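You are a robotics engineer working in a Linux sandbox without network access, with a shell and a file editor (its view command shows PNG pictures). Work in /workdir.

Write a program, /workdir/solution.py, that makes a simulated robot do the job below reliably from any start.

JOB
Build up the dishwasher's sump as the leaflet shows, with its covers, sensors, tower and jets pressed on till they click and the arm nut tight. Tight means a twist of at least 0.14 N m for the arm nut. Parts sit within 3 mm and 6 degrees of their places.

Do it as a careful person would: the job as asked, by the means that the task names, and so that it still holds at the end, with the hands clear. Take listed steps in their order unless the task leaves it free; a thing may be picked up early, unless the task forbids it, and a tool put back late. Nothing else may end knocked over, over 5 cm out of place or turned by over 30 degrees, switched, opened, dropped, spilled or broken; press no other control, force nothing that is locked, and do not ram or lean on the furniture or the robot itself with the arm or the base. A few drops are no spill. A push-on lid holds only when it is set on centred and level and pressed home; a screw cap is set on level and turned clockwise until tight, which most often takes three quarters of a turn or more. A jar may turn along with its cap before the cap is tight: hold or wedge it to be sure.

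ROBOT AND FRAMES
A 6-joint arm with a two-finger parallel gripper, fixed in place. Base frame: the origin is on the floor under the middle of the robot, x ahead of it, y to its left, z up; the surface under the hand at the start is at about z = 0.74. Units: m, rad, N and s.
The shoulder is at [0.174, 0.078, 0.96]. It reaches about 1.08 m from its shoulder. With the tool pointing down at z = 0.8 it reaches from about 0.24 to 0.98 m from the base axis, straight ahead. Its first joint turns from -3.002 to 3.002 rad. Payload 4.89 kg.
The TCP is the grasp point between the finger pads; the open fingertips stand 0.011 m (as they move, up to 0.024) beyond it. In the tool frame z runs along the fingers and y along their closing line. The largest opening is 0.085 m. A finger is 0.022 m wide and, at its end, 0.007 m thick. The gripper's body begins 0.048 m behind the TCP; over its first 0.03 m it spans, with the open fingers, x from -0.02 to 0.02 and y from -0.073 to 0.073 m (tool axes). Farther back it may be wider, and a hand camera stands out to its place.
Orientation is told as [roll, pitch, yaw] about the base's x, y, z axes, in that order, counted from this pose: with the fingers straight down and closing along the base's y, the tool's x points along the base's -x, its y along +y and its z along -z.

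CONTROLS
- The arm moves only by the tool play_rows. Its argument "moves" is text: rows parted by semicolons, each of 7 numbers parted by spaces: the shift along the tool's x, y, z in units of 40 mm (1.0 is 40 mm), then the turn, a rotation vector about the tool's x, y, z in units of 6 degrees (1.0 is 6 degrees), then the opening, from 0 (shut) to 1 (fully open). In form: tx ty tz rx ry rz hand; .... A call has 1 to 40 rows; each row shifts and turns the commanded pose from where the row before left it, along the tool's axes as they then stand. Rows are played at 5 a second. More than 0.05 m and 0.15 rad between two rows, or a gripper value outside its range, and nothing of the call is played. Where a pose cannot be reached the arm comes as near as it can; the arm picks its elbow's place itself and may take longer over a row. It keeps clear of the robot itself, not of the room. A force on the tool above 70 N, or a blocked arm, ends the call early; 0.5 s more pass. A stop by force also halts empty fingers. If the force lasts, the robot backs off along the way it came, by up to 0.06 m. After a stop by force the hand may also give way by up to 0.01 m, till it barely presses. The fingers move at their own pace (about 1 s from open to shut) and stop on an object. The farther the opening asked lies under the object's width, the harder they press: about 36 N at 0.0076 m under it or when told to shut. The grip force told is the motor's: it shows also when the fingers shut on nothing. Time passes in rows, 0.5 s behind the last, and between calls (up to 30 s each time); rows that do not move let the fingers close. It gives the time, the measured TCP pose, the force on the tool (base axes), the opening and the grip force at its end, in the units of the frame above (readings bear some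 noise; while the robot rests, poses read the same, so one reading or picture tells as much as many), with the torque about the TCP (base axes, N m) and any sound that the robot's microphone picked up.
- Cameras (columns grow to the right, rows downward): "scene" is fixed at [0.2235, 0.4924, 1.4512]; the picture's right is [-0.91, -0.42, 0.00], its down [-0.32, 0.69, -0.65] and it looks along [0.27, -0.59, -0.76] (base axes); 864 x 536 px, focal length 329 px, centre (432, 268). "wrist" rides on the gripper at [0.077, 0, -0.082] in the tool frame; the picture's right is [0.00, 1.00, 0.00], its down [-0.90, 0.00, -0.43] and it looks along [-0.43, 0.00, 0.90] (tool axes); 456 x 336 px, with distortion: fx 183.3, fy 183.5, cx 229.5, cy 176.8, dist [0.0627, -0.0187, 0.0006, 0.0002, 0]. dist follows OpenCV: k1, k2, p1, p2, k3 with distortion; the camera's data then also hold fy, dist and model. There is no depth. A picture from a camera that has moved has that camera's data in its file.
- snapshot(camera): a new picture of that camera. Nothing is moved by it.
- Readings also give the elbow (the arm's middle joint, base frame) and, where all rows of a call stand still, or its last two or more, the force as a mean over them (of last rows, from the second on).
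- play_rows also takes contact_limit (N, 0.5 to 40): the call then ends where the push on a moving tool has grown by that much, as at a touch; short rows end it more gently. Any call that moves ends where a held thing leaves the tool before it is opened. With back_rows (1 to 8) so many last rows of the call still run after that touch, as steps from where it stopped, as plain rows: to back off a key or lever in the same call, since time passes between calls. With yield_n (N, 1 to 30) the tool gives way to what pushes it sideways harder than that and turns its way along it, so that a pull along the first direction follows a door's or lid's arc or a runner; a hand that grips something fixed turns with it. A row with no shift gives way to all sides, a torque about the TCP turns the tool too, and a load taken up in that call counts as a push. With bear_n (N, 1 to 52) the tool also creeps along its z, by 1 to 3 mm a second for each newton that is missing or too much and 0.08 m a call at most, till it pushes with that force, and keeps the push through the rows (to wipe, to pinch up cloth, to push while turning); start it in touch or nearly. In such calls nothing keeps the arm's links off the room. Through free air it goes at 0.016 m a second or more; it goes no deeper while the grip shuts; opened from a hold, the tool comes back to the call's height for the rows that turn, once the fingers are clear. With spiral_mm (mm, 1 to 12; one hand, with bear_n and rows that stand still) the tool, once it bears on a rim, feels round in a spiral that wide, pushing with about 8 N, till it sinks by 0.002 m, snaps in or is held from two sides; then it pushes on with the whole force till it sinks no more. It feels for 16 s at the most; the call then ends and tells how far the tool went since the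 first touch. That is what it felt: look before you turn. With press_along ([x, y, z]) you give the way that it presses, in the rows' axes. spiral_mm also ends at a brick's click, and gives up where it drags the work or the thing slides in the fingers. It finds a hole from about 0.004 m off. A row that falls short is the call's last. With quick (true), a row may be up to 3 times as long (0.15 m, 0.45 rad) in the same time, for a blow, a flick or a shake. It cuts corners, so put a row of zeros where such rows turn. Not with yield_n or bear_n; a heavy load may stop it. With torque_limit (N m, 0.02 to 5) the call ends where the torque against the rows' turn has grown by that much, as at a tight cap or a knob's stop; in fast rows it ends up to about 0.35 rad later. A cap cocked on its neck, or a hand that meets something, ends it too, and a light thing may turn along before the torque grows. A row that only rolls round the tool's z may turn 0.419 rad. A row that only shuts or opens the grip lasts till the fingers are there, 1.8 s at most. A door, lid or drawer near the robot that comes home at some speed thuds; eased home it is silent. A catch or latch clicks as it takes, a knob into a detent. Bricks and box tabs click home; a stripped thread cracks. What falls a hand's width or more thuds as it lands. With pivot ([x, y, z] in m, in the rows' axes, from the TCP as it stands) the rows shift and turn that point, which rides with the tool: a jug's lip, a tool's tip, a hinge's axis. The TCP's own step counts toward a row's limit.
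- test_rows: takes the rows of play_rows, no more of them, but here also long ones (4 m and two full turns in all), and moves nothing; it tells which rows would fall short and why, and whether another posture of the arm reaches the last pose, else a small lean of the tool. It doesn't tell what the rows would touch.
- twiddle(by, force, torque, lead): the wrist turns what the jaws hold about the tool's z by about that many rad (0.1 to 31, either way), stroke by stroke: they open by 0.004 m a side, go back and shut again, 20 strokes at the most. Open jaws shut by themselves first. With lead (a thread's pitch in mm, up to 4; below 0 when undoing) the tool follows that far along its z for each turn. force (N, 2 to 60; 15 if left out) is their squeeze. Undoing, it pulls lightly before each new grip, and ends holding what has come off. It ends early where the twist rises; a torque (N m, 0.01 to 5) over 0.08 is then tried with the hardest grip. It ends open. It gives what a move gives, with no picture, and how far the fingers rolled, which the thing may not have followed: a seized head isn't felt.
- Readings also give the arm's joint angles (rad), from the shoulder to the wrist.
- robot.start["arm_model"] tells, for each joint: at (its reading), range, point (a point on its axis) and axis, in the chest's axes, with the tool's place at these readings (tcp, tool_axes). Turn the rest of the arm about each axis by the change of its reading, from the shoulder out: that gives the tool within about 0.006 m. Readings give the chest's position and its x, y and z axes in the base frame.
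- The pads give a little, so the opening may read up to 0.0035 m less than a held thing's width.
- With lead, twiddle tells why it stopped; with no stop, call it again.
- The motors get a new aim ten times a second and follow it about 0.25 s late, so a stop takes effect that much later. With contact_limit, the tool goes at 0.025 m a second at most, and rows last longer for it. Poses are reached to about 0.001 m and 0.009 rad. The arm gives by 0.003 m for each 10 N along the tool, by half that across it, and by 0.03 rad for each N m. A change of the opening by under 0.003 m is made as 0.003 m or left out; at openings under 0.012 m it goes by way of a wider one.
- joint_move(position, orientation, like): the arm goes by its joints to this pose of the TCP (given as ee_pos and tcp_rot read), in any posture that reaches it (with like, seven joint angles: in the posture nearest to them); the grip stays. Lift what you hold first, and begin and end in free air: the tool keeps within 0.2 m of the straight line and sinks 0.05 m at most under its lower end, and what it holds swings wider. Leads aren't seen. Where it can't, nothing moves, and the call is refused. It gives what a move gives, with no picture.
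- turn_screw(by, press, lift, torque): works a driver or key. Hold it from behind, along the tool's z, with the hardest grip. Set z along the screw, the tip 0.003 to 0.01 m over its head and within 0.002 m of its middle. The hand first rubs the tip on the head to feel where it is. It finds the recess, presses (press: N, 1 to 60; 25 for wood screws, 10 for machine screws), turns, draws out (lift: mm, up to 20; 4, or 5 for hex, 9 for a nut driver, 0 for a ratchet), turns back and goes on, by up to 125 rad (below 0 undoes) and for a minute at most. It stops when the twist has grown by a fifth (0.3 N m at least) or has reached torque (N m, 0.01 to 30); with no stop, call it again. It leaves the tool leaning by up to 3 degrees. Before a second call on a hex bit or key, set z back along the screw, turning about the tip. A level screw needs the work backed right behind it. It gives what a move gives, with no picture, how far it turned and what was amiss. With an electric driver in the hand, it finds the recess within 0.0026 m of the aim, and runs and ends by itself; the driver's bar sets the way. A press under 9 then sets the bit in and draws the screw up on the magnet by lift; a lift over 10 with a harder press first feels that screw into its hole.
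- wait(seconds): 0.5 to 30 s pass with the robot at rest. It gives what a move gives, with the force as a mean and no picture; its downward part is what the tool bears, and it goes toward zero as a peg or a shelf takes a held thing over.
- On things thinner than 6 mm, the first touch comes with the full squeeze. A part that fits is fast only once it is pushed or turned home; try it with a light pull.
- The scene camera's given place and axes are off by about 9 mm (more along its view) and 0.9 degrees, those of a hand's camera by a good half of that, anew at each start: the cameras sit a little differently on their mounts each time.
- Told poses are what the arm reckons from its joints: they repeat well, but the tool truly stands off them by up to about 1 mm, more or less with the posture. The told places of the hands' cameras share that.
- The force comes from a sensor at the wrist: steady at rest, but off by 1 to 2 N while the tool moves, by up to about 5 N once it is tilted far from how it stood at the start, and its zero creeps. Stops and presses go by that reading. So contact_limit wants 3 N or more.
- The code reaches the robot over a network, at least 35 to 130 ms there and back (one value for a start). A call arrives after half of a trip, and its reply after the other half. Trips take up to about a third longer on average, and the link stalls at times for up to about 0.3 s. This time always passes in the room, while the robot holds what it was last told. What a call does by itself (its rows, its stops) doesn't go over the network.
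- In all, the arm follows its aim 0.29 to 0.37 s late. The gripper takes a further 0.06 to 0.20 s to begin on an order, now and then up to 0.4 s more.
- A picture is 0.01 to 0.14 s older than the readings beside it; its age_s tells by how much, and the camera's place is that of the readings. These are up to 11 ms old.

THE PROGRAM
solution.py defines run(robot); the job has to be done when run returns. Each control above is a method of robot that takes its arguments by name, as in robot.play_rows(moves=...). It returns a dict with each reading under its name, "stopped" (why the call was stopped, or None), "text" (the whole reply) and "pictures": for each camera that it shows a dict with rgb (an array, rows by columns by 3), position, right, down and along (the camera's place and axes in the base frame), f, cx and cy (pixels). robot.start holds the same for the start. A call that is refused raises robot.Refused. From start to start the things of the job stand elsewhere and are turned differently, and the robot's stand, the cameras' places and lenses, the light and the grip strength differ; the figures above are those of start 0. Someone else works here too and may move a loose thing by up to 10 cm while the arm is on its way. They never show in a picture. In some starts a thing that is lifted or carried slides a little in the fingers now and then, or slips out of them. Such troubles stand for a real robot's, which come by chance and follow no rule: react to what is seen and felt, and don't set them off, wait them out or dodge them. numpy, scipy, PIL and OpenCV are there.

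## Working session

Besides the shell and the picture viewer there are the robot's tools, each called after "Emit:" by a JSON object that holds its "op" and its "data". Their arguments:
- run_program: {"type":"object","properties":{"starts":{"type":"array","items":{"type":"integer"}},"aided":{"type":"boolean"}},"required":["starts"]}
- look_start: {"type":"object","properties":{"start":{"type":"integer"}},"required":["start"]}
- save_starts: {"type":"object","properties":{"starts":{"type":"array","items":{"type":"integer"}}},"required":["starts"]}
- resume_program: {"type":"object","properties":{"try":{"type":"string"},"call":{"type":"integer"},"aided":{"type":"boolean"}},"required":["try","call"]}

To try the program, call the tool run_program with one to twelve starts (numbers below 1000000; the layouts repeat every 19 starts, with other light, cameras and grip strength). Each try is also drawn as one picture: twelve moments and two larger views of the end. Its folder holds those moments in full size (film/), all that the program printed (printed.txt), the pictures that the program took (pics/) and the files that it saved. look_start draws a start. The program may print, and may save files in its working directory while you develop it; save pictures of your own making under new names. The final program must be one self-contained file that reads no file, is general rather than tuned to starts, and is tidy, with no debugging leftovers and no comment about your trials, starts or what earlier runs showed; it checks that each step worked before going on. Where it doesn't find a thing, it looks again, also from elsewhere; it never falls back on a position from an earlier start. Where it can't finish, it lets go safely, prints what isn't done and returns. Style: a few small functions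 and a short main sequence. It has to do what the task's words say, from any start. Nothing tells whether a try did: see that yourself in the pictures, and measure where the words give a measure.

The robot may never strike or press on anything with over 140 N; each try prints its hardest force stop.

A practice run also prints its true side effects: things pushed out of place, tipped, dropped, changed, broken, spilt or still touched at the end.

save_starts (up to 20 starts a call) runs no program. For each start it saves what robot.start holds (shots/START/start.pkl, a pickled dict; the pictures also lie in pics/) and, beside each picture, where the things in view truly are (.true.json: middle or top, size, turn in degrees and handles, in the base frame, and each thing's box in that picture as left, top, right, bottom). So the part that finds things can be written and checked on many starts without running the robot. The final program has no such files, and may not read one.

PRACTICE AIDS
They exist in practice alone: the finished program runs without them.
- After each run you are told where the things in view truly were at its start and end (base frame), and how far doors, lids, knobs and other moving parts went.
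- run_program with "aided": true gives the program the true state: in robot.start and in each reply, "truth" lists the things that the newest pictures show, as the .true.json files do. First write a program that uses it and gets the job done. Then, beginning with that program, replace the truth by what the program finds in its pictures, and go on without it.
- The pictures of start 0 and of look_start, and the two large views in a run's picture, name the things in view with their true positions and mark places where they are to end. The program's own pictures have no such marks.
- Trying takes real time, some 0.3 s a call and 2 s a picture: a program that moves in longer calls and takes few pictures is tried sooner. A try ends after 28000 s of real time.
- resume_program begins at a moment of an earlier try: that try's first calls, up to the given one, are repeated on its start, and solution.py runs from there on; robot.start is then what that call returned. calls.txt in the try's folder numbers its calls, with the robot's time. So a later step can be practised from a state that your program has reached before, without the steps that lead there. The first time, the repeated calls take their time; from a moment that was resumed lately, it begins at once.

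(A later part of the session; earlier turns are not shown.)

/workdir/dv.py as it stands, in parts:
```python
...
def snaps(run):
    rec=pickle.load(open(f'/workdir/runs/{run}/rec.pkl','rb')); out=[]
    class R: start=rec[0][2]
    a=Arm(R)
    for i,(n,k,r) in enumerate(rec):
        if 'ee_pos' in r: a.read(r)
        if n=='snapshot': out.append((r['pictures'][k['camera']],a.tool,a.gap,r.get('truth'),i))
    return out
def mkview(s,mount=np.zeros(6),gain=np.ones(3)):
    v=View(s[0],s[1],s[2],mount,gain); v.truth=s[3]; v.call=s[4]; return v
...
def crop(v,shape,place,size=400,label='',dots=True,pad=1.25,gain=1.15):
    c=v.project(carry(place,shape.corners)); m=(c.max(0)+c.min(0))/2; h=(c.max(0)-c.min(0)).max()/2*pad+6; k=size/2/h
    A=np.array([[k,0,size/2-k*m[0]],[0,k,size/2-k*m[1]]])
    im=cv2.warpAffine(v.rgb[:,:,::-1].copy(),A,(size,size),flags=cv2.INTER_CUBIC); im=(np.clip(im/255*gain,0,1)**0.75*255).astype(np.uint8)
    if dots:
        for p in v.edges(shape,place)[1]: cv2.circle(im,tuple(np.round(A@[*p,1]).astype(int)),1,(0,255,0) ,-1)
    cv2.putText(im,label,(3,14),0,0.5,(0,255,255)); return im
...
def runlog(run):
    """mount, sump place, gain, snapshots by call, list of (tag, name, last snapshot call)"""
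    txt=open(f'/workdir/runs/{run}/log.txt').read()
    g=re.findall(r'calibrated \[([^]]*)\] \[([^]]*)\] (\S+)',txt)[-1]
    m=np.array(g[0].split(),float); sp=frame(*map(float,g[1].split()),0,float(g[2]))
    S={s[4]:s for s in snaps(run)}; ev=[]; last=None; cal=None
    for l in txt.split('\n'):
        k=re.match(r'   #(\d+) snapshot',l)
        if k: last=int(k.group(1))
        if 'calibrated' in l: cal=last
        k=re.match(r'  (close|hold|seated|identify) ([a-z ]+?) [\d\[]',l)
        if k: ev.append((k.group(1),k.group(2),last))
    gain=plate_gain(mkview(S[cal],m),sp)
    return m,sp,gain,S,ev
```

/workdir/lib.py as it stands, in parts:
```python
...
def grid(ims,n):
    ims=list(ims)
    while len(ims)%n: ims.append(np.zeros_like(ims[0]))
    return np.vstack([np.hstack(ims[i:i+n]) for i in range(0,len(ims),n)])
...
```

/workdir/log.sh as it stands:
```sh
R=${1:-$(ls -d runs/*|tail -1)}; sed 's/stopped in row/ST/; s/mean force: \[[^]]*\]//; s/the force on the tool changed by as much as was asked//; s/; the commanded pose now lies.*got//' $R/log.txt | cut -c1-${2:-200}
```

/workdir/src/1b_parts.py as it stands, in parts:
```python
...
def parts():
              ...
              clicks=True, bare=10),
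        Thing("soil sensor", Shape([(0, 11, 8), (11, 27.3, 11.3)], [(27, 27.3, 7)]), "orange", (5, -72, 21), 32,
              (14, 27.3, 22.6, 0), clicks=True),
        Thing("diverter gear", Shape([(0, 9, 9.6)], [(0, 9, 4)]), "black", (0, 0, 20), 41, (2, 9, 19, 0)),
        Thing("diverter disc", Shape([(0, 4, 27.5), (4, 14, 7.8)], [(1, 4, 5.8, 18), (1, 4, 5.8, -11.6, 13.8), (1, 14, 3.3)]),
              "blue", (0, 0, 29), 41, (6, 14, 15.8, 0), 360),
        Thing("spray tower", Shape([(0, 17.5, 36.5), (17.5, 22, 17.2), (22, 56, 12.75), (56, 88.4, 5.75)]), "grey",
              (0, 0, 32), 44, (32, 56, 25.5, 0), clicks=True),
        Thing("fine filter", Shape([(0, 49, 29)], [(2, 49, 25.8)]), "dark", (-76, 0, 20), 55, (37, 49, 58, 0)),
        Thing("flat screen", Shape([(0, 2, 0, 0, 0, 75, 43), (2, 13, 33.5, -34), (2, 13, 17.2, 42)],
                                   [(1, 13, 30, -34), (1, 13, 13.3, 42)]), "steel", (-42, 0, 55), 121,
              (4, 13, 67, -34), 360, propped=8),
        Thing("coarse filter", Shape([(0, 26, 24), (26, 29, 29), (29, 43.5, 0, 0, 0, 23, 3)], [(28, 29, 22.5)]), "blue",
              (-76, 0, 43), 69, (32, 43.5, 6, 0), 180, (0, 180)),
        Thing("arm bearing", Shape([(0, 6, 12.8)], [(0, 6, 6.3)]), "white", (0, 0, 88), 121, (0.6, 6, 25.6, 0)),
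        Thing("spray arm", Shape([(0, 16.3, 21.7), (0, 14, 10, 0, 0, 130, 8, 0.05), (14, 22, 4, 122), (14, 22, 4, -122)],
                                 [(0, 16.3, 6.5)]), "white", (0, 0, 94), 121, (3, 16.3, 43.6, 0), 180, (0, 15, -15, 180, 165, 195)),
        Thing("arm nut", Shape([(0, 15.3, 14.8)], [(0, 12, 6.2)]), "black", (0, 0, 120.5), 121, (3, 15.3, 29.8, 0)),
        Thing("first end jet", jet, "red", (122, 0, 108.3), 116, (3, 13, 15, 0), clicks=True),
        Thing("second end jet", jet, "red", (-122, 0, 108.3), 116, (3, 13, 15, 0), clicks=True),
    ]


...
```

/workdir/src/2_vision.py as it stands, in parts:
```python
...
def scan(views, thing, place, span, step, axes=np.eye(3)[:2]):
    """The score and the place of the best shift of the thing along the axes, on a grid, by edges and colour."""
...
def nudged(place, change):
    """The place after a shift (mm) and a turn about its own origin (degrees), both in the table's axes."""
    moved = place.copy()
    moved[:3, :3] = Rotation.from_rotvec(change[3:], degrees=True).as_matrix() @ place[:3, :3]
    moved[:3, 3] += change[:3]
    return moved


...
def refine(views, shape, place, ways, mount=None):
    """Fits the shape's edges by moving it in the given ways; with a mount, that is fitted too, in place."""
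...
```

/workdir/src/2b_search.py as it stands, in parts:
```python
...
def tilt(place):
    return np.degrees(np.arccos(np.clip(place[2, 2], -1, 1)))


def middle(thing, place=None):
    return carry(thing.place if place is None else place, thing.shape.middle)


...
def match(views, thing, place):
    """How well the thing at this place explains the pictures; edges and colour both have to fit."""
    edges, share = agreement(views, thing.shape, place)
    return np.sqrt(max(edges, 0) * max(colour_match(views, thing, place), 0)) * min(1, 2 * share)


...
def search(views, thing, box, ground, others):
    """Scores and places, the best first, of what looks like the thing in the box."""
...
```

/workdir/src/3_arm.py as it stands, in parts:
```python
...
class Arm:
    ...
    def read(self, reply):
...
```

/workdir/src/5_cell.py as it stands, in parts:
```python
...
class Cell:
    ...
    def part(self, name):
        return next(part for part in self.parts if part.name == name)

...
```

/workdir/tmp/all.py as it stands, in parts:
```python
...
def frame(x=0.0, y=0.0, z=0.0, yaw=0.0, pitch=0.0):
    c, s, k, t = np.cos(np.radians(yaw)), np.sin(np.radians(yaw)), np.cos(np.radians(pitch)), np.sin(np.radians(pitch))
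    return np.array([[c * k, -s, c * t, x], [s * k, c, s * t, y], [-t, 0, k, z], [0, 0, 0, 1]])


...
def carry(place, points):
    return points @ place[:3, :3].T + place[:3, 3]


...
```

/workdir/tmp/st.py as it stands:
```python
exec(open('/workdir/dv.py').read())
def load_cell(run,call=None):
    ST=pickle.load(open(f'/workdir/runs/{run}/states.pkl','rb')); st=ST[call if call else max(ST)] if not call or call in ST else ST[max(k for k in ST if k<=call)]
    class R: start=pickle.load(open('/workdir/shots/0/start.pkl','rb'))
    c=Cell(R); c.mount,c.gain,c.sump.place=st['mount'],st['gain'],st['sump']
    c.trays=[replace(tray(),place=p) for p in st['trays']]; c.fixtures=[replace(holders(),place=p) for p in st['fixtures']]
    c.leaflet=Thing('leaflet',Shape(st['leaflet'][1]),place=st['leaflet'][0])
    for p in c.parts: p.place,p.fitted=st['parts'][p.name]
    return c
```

```bash
cd /workdir; ./log.sh runs/020_start22 150 | grep -A12 "grip spray tower" | cut -c1-150; cat > tmp/a.py <<'E'
exec(open('/workdir/tmp/st.py').read())
ims=[]
for run,key in (('020_start22','spray tower: it slipped'),('020_start19','X drop spray tower'),('020_start26','X drop spray tower'),('020_start34','X drop spray tower'),('020_start36','X drop spray tower'),('020_start20','X drop arm nut')):
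    txt=open(f'/workdir/runs/{run}/log.txt').read(); k=int(re.search(r'#(\d+) snapshot',txt[txt.index(key):]).group(1))
    s={s[4]:s for s in snaps(run)}[k]; ims.append(s[0]['rgb'][:,:,::-1]); print(run,k,len(s[3]),[(t['centre'],t['tilt']) for t in s[3] if 'tower' in t['name']])
cv2.imwrite('/workdir/tmp/a.jpg',grid(ims,3))
E
python tmp/a.py
```

```text
  grip spray tower [865.2   2.9  59.6   0.    0. ] 38 True [697. 242.  88.   4.   0.] [ 0.   0.  55.6]
   #39 t87 w379 play n1  p(865.2 2.9 127.2) y-0 l-0 F[0.2, 0.6, -0.9] T0.000 g38.1/0 
   #40 t92 w393 play n18 {'contact_limit': 6} p(865.2 2.7 59.9) y-0 l-0 F[0.1, -0.1, 0.0] T0.030 g38.1/0 
   #41 t93 w404 play n1  p(865.2 2.8 60.0) y-0 l-0 F[0.6, -0.1, 0.1] T0.010 g25.7/39 
   #42 t97 w422 play n12  p(697.3 241.7 123.0) y4 l0 F[0.3, -0.6, -0.9] T0.000 g13.9/0 ST 12: the held thing left the tool; the commanded pose is now 
spray tower: it slipped out of the fingers
   #43 t98 w426 play n1  p(697.4 241.6 123.0) y4 l0 F[0.6, -0.4, -0.8] T-0.010 g20.1/0 
   #44 t99 w430 play n4  p(697.2 241.7 152.8) y4 l0 F[0.8, -0.4, -0.6] T-0.030 g20.1/0 
   #45 t101 w435 play n3  p(657.0 191.4 169.9) y-0 l-0 F[0.3, -0.2, -1.0] T-0.010 g84.8/0 
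   #46 snapshot
   #47 t102 w442 play n4  p(657.4 292.3 170.0) y-0 l-0 F[0.1, -0.1, -0.4] T0.010 g84.8/0 
   #48 snapshot
  identify spray tower []
020_start22 46 16 []
020_start19 33 16 []
020_start26 35 16 []
020_start34 33 16 []
020_start36 33 16 []
020_start20 157 16 []
```

View /workdir/tmp/a.jpg

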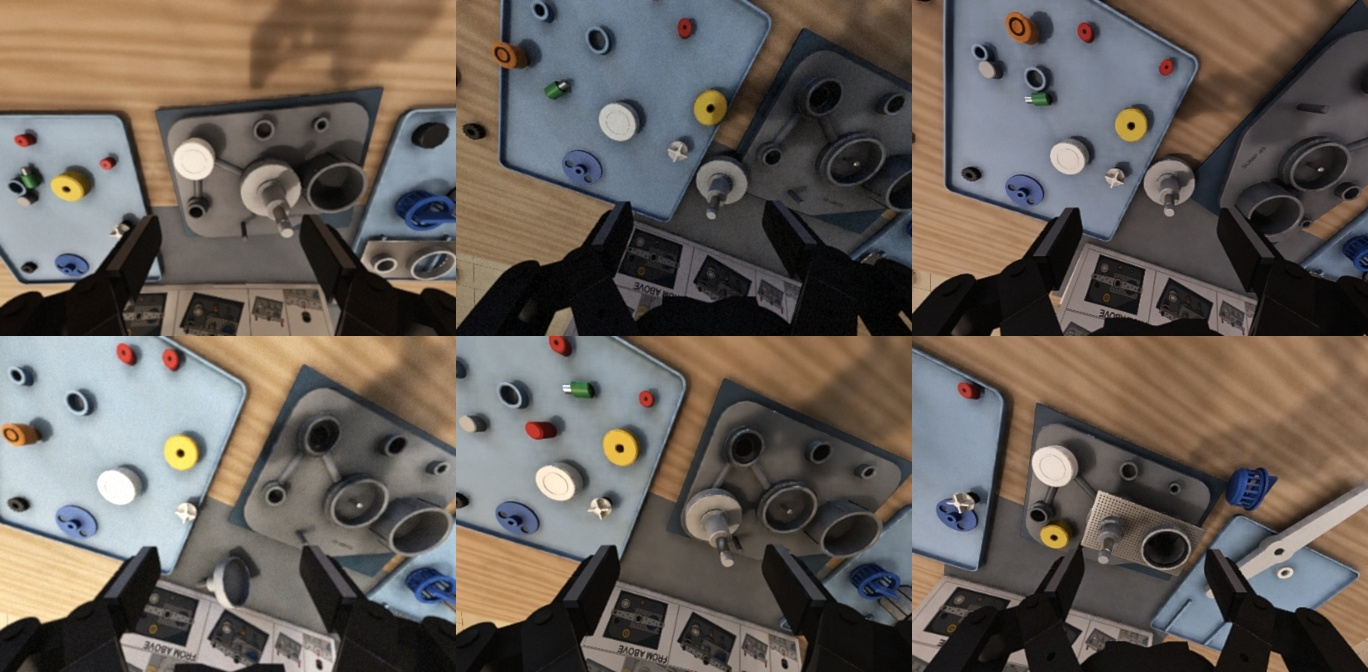

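```bash
cd /workdir; cat > tmp/drops.py <<'E'
exec(open('/workdir/tmp/st.py').read())
def drops():
    out=[]
    for d in sorted(glob.glob('/workdir/runs/020_*')):
        run=d.split('/')[-1]; txt=open(d+'/log.txt').read(); S={s[4]:s for s in snaps(run)}
        for k in re.finditer(r'X drop ([a-z ]+) \[(.*?)\]|(spray tower): it slipped',txt):
            name=k.group(1) or k.group(3); rest=txt[k.end():]
            near=np.array(k.group(2).split(),float) if k.group(1) else np.array([697,242,123.])
            at=re.search(r'X (at|gone) [a-z ]+(?:\[(.*?)\] (\S+) (\S+))?',rest) if k.group(1) else None
            n=4 if at and at.group(1)=='at' else 2
            calls=[int(x) for x in re.findall(r'#(\d+) snapshot',rest)[:n]]
            truth=(np.array(at.group(2).split(),float),float(at.group(3)),float(at.group(4))) if n==4 else None
            out.append(dict(run=run,name=name,near=near,calls=calls,snaps=[S[c][:3]+(None,c) for c in calls],truth=truth))
    return out
if __name__=='__main__':
    D=drops(); print(len(D))
    for i in range(3): pickle.dump(D[i::3],open(f'/workdir/tmp/drops{i}.pkl','wb'))
    print([(d['name'][:8],round(np.hypot(*(d['truth'][0]-d['near'])[:2]))) for d in D if d['truth']])
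    ims=[]
    for d in D:
        if d['truth'] and d['name'] in('spray arm','coarse filter','fine filter','flat screen'):
            im=d['snaps'][2][0]['rgb'][20:300,60:400,::-1].copy(); im=cv2.resize(im,None,fx=0.7,fy=0.7,interpolation=cv2.INTER_AREA); cv2.putText(im,d['run'][9:]+' '+d['name']+' %d'%d['truth'][2],(2,12),0,0.45,(0,255,255)); ims.append(im)
    cv2.imwrite('/workdir/tmp/a.jpg',grid(ims,6))
E
python tmp/drops.py; ls -la tmp/drops*.pkl
```

```text
79
[('fine fil', 70), ('drain co', 51), ('flat scr', 38), ('coarse f', 84), ('spray ar', 2), ('drain ro', 46), ('soil sen', 1), ('valve ca', 83), ('coarse f', 2), ('spray ar', 133), ('flood fl', 13), ('diverter', 0), ('arm bear', 26), ('coarse f', 21), ('spray ar', 1), ('flood fl', 107), ('diverter', 11), ('arm bear', 121), ('coarse f', 38), ('spray ar', 15), ('flood fl', 118), ('diverter', 3), ('coarse f', 170), ('spray ar', 16), ('flood fl', 17), ('diverter', 1), ('arm bear', 37), ('coarse f', 27), ('spray ar', 85), ('flood fl', 17), ('diverter', 15), ('arm bear', 7), ('fine fil', 9), ('drain co', 63), ('flat scr', 38), ('coarse f', 89), ('spray ar', 8), ('drain ro', 69), ('soil sen', 44), ('valve ca', 67), ('coarse f', 6), ('spray ar', 5), ('flood fl', 109), ('diverter', 21), ('arm bear', 21), ('coarse f', 45), ('spray ar', 48), ('flood fl', 91), ('diverter', 17), ('fine fil', 215), ('drain co', 36), ('flat scr', 26), ('coarse f', 88), ('drain ro', 3), ('soil sen', 23), ('valve ca', 55), ('fine fil', 12), ('drain co', 8), ('flat scr', 37), ('spray ar', 106), ('drain ro', 2), ('soil sen', 76), ('valve ca', 1)]
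-rw-r--r-- 1 agent agent 45115779 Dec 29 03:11 tmp/drops0.pkl
-rw-r--r-- 1 agent agent 42353670 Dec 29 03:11 tmp/drops1.pkl
-rw-r--r-- 1 agent agent 43274439 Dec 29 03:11 tmp/drops2.pkl
```

View /workdir/tmp/a.jpg

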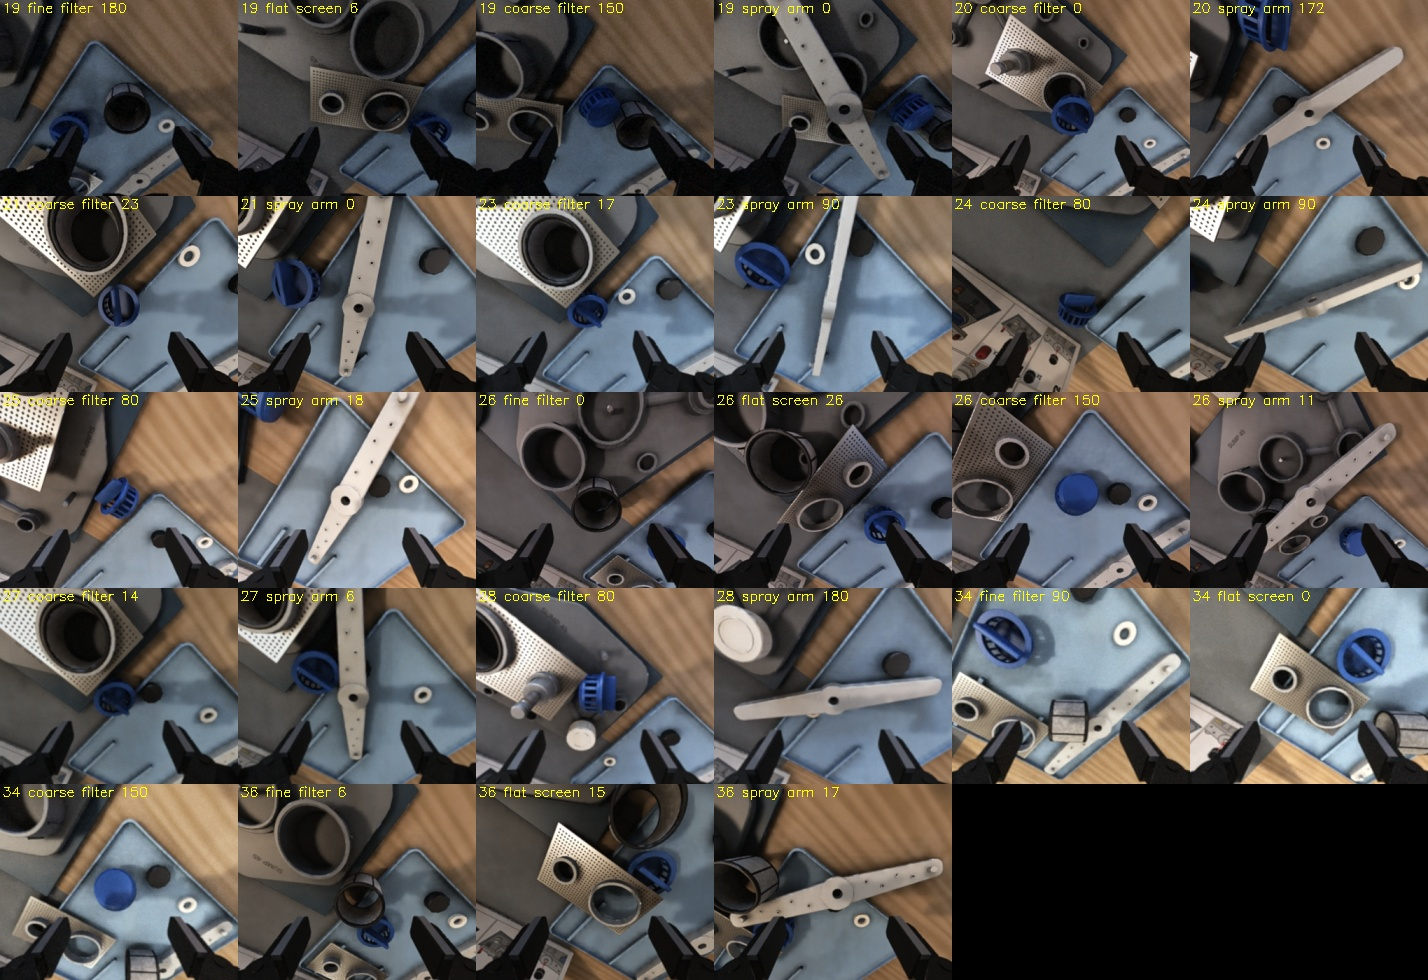

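```bash
cd /workdir; cat > tmp/tum.py <<'E'
exec(open('/workdir/tmp/st.py').read())
def rolled(r): return nudged(np.eye(4),np.array([0,0,0,r,0,0.]))
def attitudes(thing,yaw):
    if thing.shape.radius>60:
        return [frame(yaw=yaw+flip+turn,pitch=pitch)@rolled(roll) for flip in range(0,thing.period,180) for turn in (-7,-3.5,0,3.5,7) for pitch in range(-24,25,8) for roll in (0,22,-22,90,-90,180)]
    return [frame(yaw=yaw,pitch=pitch) for pitch in range(0,181,15) for yaw in np.linspace(0,360,1+int(23.9*np.sin(np.radians(pitch))),endpoint=False)]
def sight_axes(views,point):
    ray=np.mean([(point-v.eye)/np.linalg.norm(point-v.eye) for v in views],0); ray/=np.linalg.norm(ray)
    a=np.cross(ray,(1,0,0)); a/=np.linalg.norm(a)
    return np.array([a,np.cross(ray,a),2*ray])
def tumble(views,thing,point,yaw,span=14,top=8):
    axes=sight_axes(views,point); tries=[]
    for turn in attitudes(thing,yaw):
        turn[:3,3]=point-middle(thing,turn)
        tries.append(scan(views,thing,turn,span,span/5,axes))
    fits=[]
    for _,place in sorted(tries,key=lambda f:-f[0])[:top]:
        if thing.period and thing.shape.radius<60:
            place=max((scan(views,thing,place@frame(yaw=s),2,1,axes) for s in range(0,thing.period,15)),key=lambda f:f[0])[1]
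        else: place=scan(views,thing,place,2,1,axes)[1]
        for _ in range(3): place=refine(views,thing.shape,place,np.eye(6))
        fits.append((match(views,thing,place),place))
    return sorted(fits,key=lambda f:-f[0])
def centre(thing,place): 
    c=carry(place,thing.shape.corners); return (c.max(0)+c.min(0))/2
def load(i):
    for d in pickle.load(open(f'/workdir/tmp/drops{i}.pkl','rb')):
        c=load_cell(d['run'],d['calls'][0]); d['cell']=c; d['views']=[mkview(s,c.mount,c.gain) for s in d['snaps']]; d['part']=c.part(d['name']); d['part'].place=None
        yield d
if __name__=='__main__':
    rng=np.random.default_rng(0); ims=[]
    for i in map(int,sys.argv[1]):
      for d in load(i):
        if not d['truth']: continue
        P=d['part']; c,yaw,tl=d['truth']; t0=time.time()
        f=tumble(d['views'][2:],P,c+rng.normal(0,4,3),yaw+rng.normal(0,2))
        s,p=f[0]; e=carry(p,np.array([0,0,P.shape.height/2]))-c
        ok=np.linalg.norm(e)<4 and abs(tilt(p)-tl)<8
        print(d['run'][9:],P.name[:9],'%.2f e%.0f T%.0f/%.0f %.0fs'%(s,np.linalg.norm(e),tilt(p),tl,time.time()-t0),'' if ok else 'BAD '+str([(round(s,2),round(tilt(p))) for s,p in f[1:4]]),flush=True)
        if not ok: ims.append(crop(d['views'][2],P.shape,p,230,d['run'][9:]+P.name))
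    cv2.imwrite(f'/workdir/tmp/t{sys.argv[1]}.jpg',grid(ims,6))
E
export OMP_NUM_THREADS=1 OPENBLAS_NUM_THREADS=1; (python tmp/tum.py 0 > tmp/o1 2>&1 &  python tmp/tum.py 12 > tmp/o2 2>&1; wait); cat tmp/o1 tmp/o2 | sort -k2,3 | tr '\n' '|'
```

```text
20 arm beari 0.43 e29 T74/70 1s BAD [(np.float64(0.42), 106), (np.float64(0.4), 104), (np.float64(0.39), 76)]|21 arm beari 0.73 e1 T1/0 1s |19 coarse fi 0.63 e1 T154/150 2s |20 coarse fi 0.65 e1 T0/0 2s |21 coarse fi 0.62 e1 T22/23 2s |23 coarse fi 0.69 e1 T17/17 2s |25 coarse fi 0.63 e4 T76/80 2s |26 coarse fi 0.72 e2 T154/150 2s |27 coarse fi 0.72 e1 T14/14 2s |28 coarse fi 0.44 e5 T119/80 2s BAD [(np.float64(0.44), 136), (np.float64(0.43), 119), (np.float64(0.42), 138)]|20 diverter  0.65 e9 T177/0 2s BAD [(np.float64(0.65), 177), (np.float64(0.65), 177), (np.float64(0.64), 177)]|25 diverter  0.76 e10 T170/10 2s BAD [(np.float64(0.76), 170), (np.float64(0.76), 170), (np.float64(0.76), 170)]|23 diverter  0.77 e10 T157/23 2s BAD [(np.float64(0.77), 157), (np.float64(0.76), 157), (np.float64(0.76), 160)]|27 diverter  0.77 e9 T155/24 2s BAD [(np.float64(0.77), 156), (np.float64(0.77), 156), (np.float64(0.77), 156)]|21 diverter  0.79 e10 T153/26 2s BAD [(np.float64(0.79), 153), (np.float64(0.75), 27), (np.float64(0.61), 164)]|28 diverter  0.79 e11 T158/22 2s BAD [(np.float64(0.79), 158), (np.float64(0.79), 158), (np.float64(0.79), 158)]|19 drain rot 0.40 e3 T68/74 2s |26 drain rot 0.58 e2 T70/73 2s |19 fine filt 0.59 e0 T178/180 1s |26 fine filt 0.50 e3 T176/0 1s BAD [(np.float64(0.46), 1), (np.float64(0.45), 27), (np.float64(0.44), 17)]|36 fine filt 0.44 e3 T5/6 1s |19 flat scre 0.46 e11 T173/6 3s BAD [(np.float64(0.46), 173), (np.float64(0.46), 173), (np.float64(0.46), 173)]|26 flat scre 0.51 e1 T27/26 3s |34 flat scre 0.61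 e10 T180/0 2s BAD [(np.float64(0.61), 180), (np.float64(0.61), 180), (np.float64(0.56), 0)]|21 flood flo 0.83 e2 T2/0 1s |24 flood flo 0.78 e1 T39/139 1s BAD [(np.float64(0.77), 141), (np.float64(0.77), 141), (np.float64(0.77), 141)]|19 soil sens 0.61 e1 T1/0 1s |34 soil sens 0.56 e2 T87/90 1s |20 spray arm 0.82 e1 T174/172 2s |23 spray arm 0.61 e1 T91/90 2s |24 spray arm 0.38 e17 T94/90 2s BAD [(np.float64(0.37), 93), (np.float64(0.34), 92), (np.float64(0.34), 92)]|25 spray arm 0.76 e6 T163/18 2s BAD [(np.float64(0.74), 18), (np.float64(0.74), 18), (np.float64(0.73), 167)]|36 spray arm 0.77 e8 T162/17 2s BAD [(np.float64(0.72), 18), (np.float64(0.72), 18), (np.float64(0.72), 18)]|36 valve cap 0.50 e1 T3/0 1s |bash:  2362 Killed                     python tmp/tum.py 12 > tmp/o2 2>&1
```

```bash
cd /workdir && ./build.sh && wc -l src/*.py && cat build.sh && cat src/0_head.py src/1_shapes.py
```

```text
1587 solution.py
   72 src/0_head.py
  119 src/1_shapes.py
   86 src/1b_parts.py
  225 src/2_vision.py
  151 src/2b_search.py
  147 src/3_arm.py
  113 src/4_plan.py
  151 src/5_cell.py
  463 src/6_steps.py
   60 src/dev.py
 1587 total
#!/bin/sh
cd /workdir
cat src/0_head.py src/1_shapes.py src/1b_parts.py src/2_vision.py src/2b_search.py src/3_arm.py src/4_plan.py src/5_cell.py src/6_steps.py > tmp/all.py
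if [ "$1" = final ]; then grep -v '# dev$' tmp/all.py > solution.py; else cat tmp/all.py $1 src/dev.py > solution.py; fi
python -m py_compile solution.py && wc -l solution.py
"""Builds up the dishwasher sump with the wrist camera and the force sensor.

Lengths are in mm with z counted from the table top, angles in degrees. A hand pose is
(x, y, z, yaw, lean): the closing line stays level, and a positive lean raises the camera.
A sixth number, 90 or -90, rolls the hand onto its side, so that the closing line is upright.
"""
from contextlib import suppress
from dataclasses import dataclass, replace
from functools import cached_property, lru_cache
from itertools import product

import cv2
import numpy as np
from scipy.optimize import least_squares
from scipy.spatial.transform import Rotation

TABLE = np.array([0.0, 0.0, 740.0])
SHOULDER = np.array([60.0, 0.0, 220.0])
GIVE = 0.12, 0.4  # mm that the hand is told to go on into a contact for each N, sideways and downwards
FAST, SLOW = 42.0, 12.0  # mm a row
FULL_GAP, PINCH_GAP = 85.0, 41
WOOD = (1.175, 1.0, 0.79)
NUT, SPRAY_ARM, TOWER, JETS = "arm nut", "spray arm", "spray tower", ("first end jet", "second end jet")
CLEAR_MATCH, POOR_MATCH = 0.55, 0.3
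ROUND_ABOUT = [(0, 0), (1.7, 0), (-1.7, 0), (0, 1.6), (0, -1.6), (3.4, 0), (-3.4, 0), (5, 0), (-5, 0)]


class Trouble(Exception):
    """A step did not work out and may be tried anew."""


class Failure(Exception):
    """The job can't be finished."""


# ---------------------------------------------------------------- frames

def frame(x=0.0, y=0.0, z=0.0, yaw=0.0, pitch=0.0):
    c, s, k, t = np.cos(np.radians(yaw)), np.sin(np.radians(yaw)), np.cos(np.radians(pitch)), np.sin(np.radians(pitch))
    return np.array([[c * k, -s, c * t, x], [s * k, c, s * t, y], [-t, 0, k, z], [0, 0, 0, 1]])


def hand_frame(pose):
    tool = frame(*pose[:5]) @ np.diag([-1.0, 1.0, -1.0, 1.0])
    return tool if len(pose) == 5 else tool @ nudged(np.eye(4), np.array([0, 0, 0, -pose[5], 0, 0.0]))


def pose_of(tool):
    """The hand pose of a tool frame."""
    yaw = np.degrees(np.arctan2(-tool[0, 1], tool[1, 1]))
    return np.array([*tool[:3, 3], yaw, np.degrees(np.arctan2(tool[2, 0], -tool[2, 2]))])


def carry(place, points):
    return points @ place[:3, :3].T + place[:3, 3]


def heading(place):
    return np.degrees(np.arctan2(-place[0, 1], place[1, 1]))


def wrap(angle, period=360.0):
    return (angle + period / 2) % period - period / 2


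def apart(pose, other):
    return np.abs(np.append(pose[:3] - other[:3], wrap(pose[3:] - other[3:])))


def raised(pose, z):
    return np.array([*pose[:2], z, *pose[3:]])


# ---------------------------------------------------------------- shapes

def outline(radius, x=0.0, y=0.0, long=0.0, wide=0.0, taper=0.0):
    """Points and outward normals round a rectangle with rounded corners."""
    count = 4 * int(1.85 * np.sqrt(radius))
    turn = (np.arange(count) + 0.5) * 2 * np.pi / max(count, 1)
    normals = [np.c_[np.cos(turn), np.sin(turn)]]
    points = [np.sign(normals[0]) * (long, wide) + radius * normals[0]]
    for axis, (half, other) in enumerate(((long, wide), (wide, long))):
        count = int(min(half / 1.5, 8 + half / 10))
        for sign in (-1, 1):
            run = ((np.arange(count) + 0.5) / max(count, 1) * 2 - 1) * half
            points.append(np.roll(np.c_[run, np.full(count, sign * (other + radius))], axis, 1))
            normals.append(np.roll(np.tile((0, sign), (count, 1)), axis, 1))
    points = np.vstack(points)
    points[:, 1] -= np.sign(points[:, 1]) * taper * np.minimum(abs(points[:, 0]), long)
    return points + (x, y), np.vstack(normals)


def level(points, z):
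    return np.c_[points, np.full(len(points), float(z))]


def plan_distance(prisms, points):
    """Distance, seen from above, of points (..., 1 or prisms, 2) from each prism."""
    _, _, radius, x, y, long, wide, taper = prisms.T
    run = abs(points[..., 0] - x)
    a, b = run - long, abs(points[..., 1] - y) - wide + taper * np.minimum(run, long)
    return np.hypot(np.maximum(a, 0), np.maximum(b, 0)) + np.minimum(np.maximum(a, b), 0) - radius


def prism_distance(prisms, points):
    flat, z = plan_distance(prisms, points[..., None, :2]), points[..., 2:]
    upright = np.maximum(z - prisms[:, 1], prisms[:, 0] - z)
    return np.hypot(np.maximum(flat, 0), np.maximum(upright, 0)) + np.minimum(np.maximum(flat, upright), 0)


class Shape:
    """Upright prisms (bottom, top, *outline), with holes of the same form sunk into them."""

    def __init__(self, prisms, holes=()):
        self.prisms, self.holes = (np.array([(*row, 0, 0, 0, 0, 0)[:8] for row in rows], float).reshape(-1, 8)
                                   for rows in (prisms, holes))
        self.height = self.prisms[:, 1].max()
        self.walls = [(outline(*prism[2:])[0], *prism[:2]) for prism in self.prisms]
        self.corners = np.vstack([level(points, z) for points, *ends in self.walls for z in ends])
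        self.radius = np.hypot(*self.corners[:, :2].T).max()
        self.middle = np.array([0, 0, np.average(self.prisms[:, :2].mean(1), weights=[
            (top - bottom) * cv2.contourArea(cv2.convexHull(rim.astype(np.float32))) for rim, bottom, top in self.walls])])
        points, tangents, probes = [], [], []
        loops = [(prism[i], prism[2:], 0.4, 0.3 - 0.6 * i) for prism in self.prisms for i in (0, 1)]
        loops += [(z, hole[2:], 0, 0.3 if z else -0.3) for hole in self.holes for z in hole[:2] if z in (0, hole[1])]
        for z, size, out, up in loops:
            rim, normals = outline(*size)
            free = prism_distance(self.prisms, level(rim + out * normals, z + up)).min(-1) > 0
            points.append(level(rim, z)[free])
            tangents.append(level(normals[:, ::-1] * (-1, 1), 0)[free])
            probes.append(level(rim + out * normals, z - up if out and z in (0, self.height) else z + up)[free])
        self.points, self.tangents, self.probes = np.vstack(points), np.vstack(tangents), np.vstack(probes)

    def distance(self, points):
        distance = prism_distance(self.prisms, points).min(-1)
        for hole in self.holes:
            distance = np.maximum(distance, -prism_distance((hole + (0, 9, 0, 0, 0, 0, 0, 0))[None], points)[..., 0])
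        return distance

    def rests(self):
        """The ways that it can rest other than upright, as (pitch, height of its origin)."""
        if self.radius > 60:
            return [(180, self.height)]
        profile = [(sign * (r + max(long, wide)), z) for *ends, r, _, _, long, wide, _ in self.prisms for z in ends for sign in (-1, 1)]
        hull, found = cv2.convexHull(np.float32(profile))[:, 0], []
        for a, b in zip(hull, np.roll(hull, -1, 0)):
            pitch = np.degrees(np.arctan2(b[1] - a[1], b[0] - a[0])) if a[1] != b[1] else 180 * (a[1] > 0)
            weight = (self.middle[1:] - a) @ (b - a) / ((b - a) @ (b - a))
            if pitch > 0 and 0 < weight < 1 and np.hypot(*(b - a)) > 0.3 * max(self.height, self.radius):
                found.append((pitch, a @ (np.sin(np.radians(pitch)), -np.cos(np.radians(pitch)))))
        return found

    def hides(self, points, eye):
        """Whether the shape stands between each point and the eye."""
        rays = (eye - points)[:, None]
        ends = (self.prisms[:, :2].T[:, None] - points[:, 2:]) / (rays[..., 2] + 1e-9)
        near, far = np.maximum(ends.min(0), 0), np.minimum(ends.max(0), 1)
        closest = ((self.prisms[:, 3:5] - points[:, None, :2]) * rays[..., :2]).sum(-1) / (rays[..., :2] ** 2).sum(-1)
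        along = np.stack([near, far, np.clip(closest, near, far)])[..., None]
        return ((plan_distance(self.prisms, points[:, None, :2] + along * rays[..., :2]).min(0) < 0) & (near < far)).any(1)

    def edges(self, eye):
        """Points and directions of the edges that the eye sees."""
        points, tangents, probes = [self.points], [self.tangents], [self.probes]
        for rim, bottom, top in self.walls:
            heights = np.linspace(bottom, top, int(min((top - bottom) / 3, 8)) + 2)[1:-1]
            middle, ahead = rim.mean(0), rim.mean(0) - eye[:2]
            if len(heights) and np.hypot(*ahead) > 1.3 * np.hypot(*(rim - middle).T).max():
                bearing = (rim - eye[:2]) @ (-ahead[1], ahead[0]) / ((rim - eye[:2]) @ ahead)
                for side in rim[[bearing.argmin(), bearing.argmax()]]:
                    out = (side - middle) * 0.5 / np.hypot(*(side - middle))
                    points.append(np.c_[np.tile(side, (len(heights), 1)), heights])
                    tangents.append(np.tile((0, 0, 1), (len(heights), 1)))
                    probes.append(points[-1] + (*out, 0))
        seen = ~self.hides(np.vstack(probes), eye)
        return np.vstack(points)[seen], np.vstack(tangents)[seen]


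def finger_reach(gap):
    """How far the fingertips stand beyond the TCP."""
    return np.interp(gap, (0, 20, 40, 60, 85), (24, 24.1, 22.4, 18.7, 11))


def finger_blocks(gap):
    """Convex pieces of both fingers in the tool frame, each as two rectangles (x, inner y, outer y, z)."""
    half, tip = gap / 2, finger_reach(gap)
    pad, base = (11, half, half + 7, tip), (11, half, half + 14, tip - 37)
    joint, palm = (19, half + 6, half + 27, tip - 50), (20, 10, 48 + 0.3 * gap, -58)
    return [np.array([(x * sign, y * side, z) for x, *span, z in piece for sign in (-1, 1) for y in span])
            for side in (-1, 1) for piece in ((pad, base), (base, joint), (joint, palm))]
```

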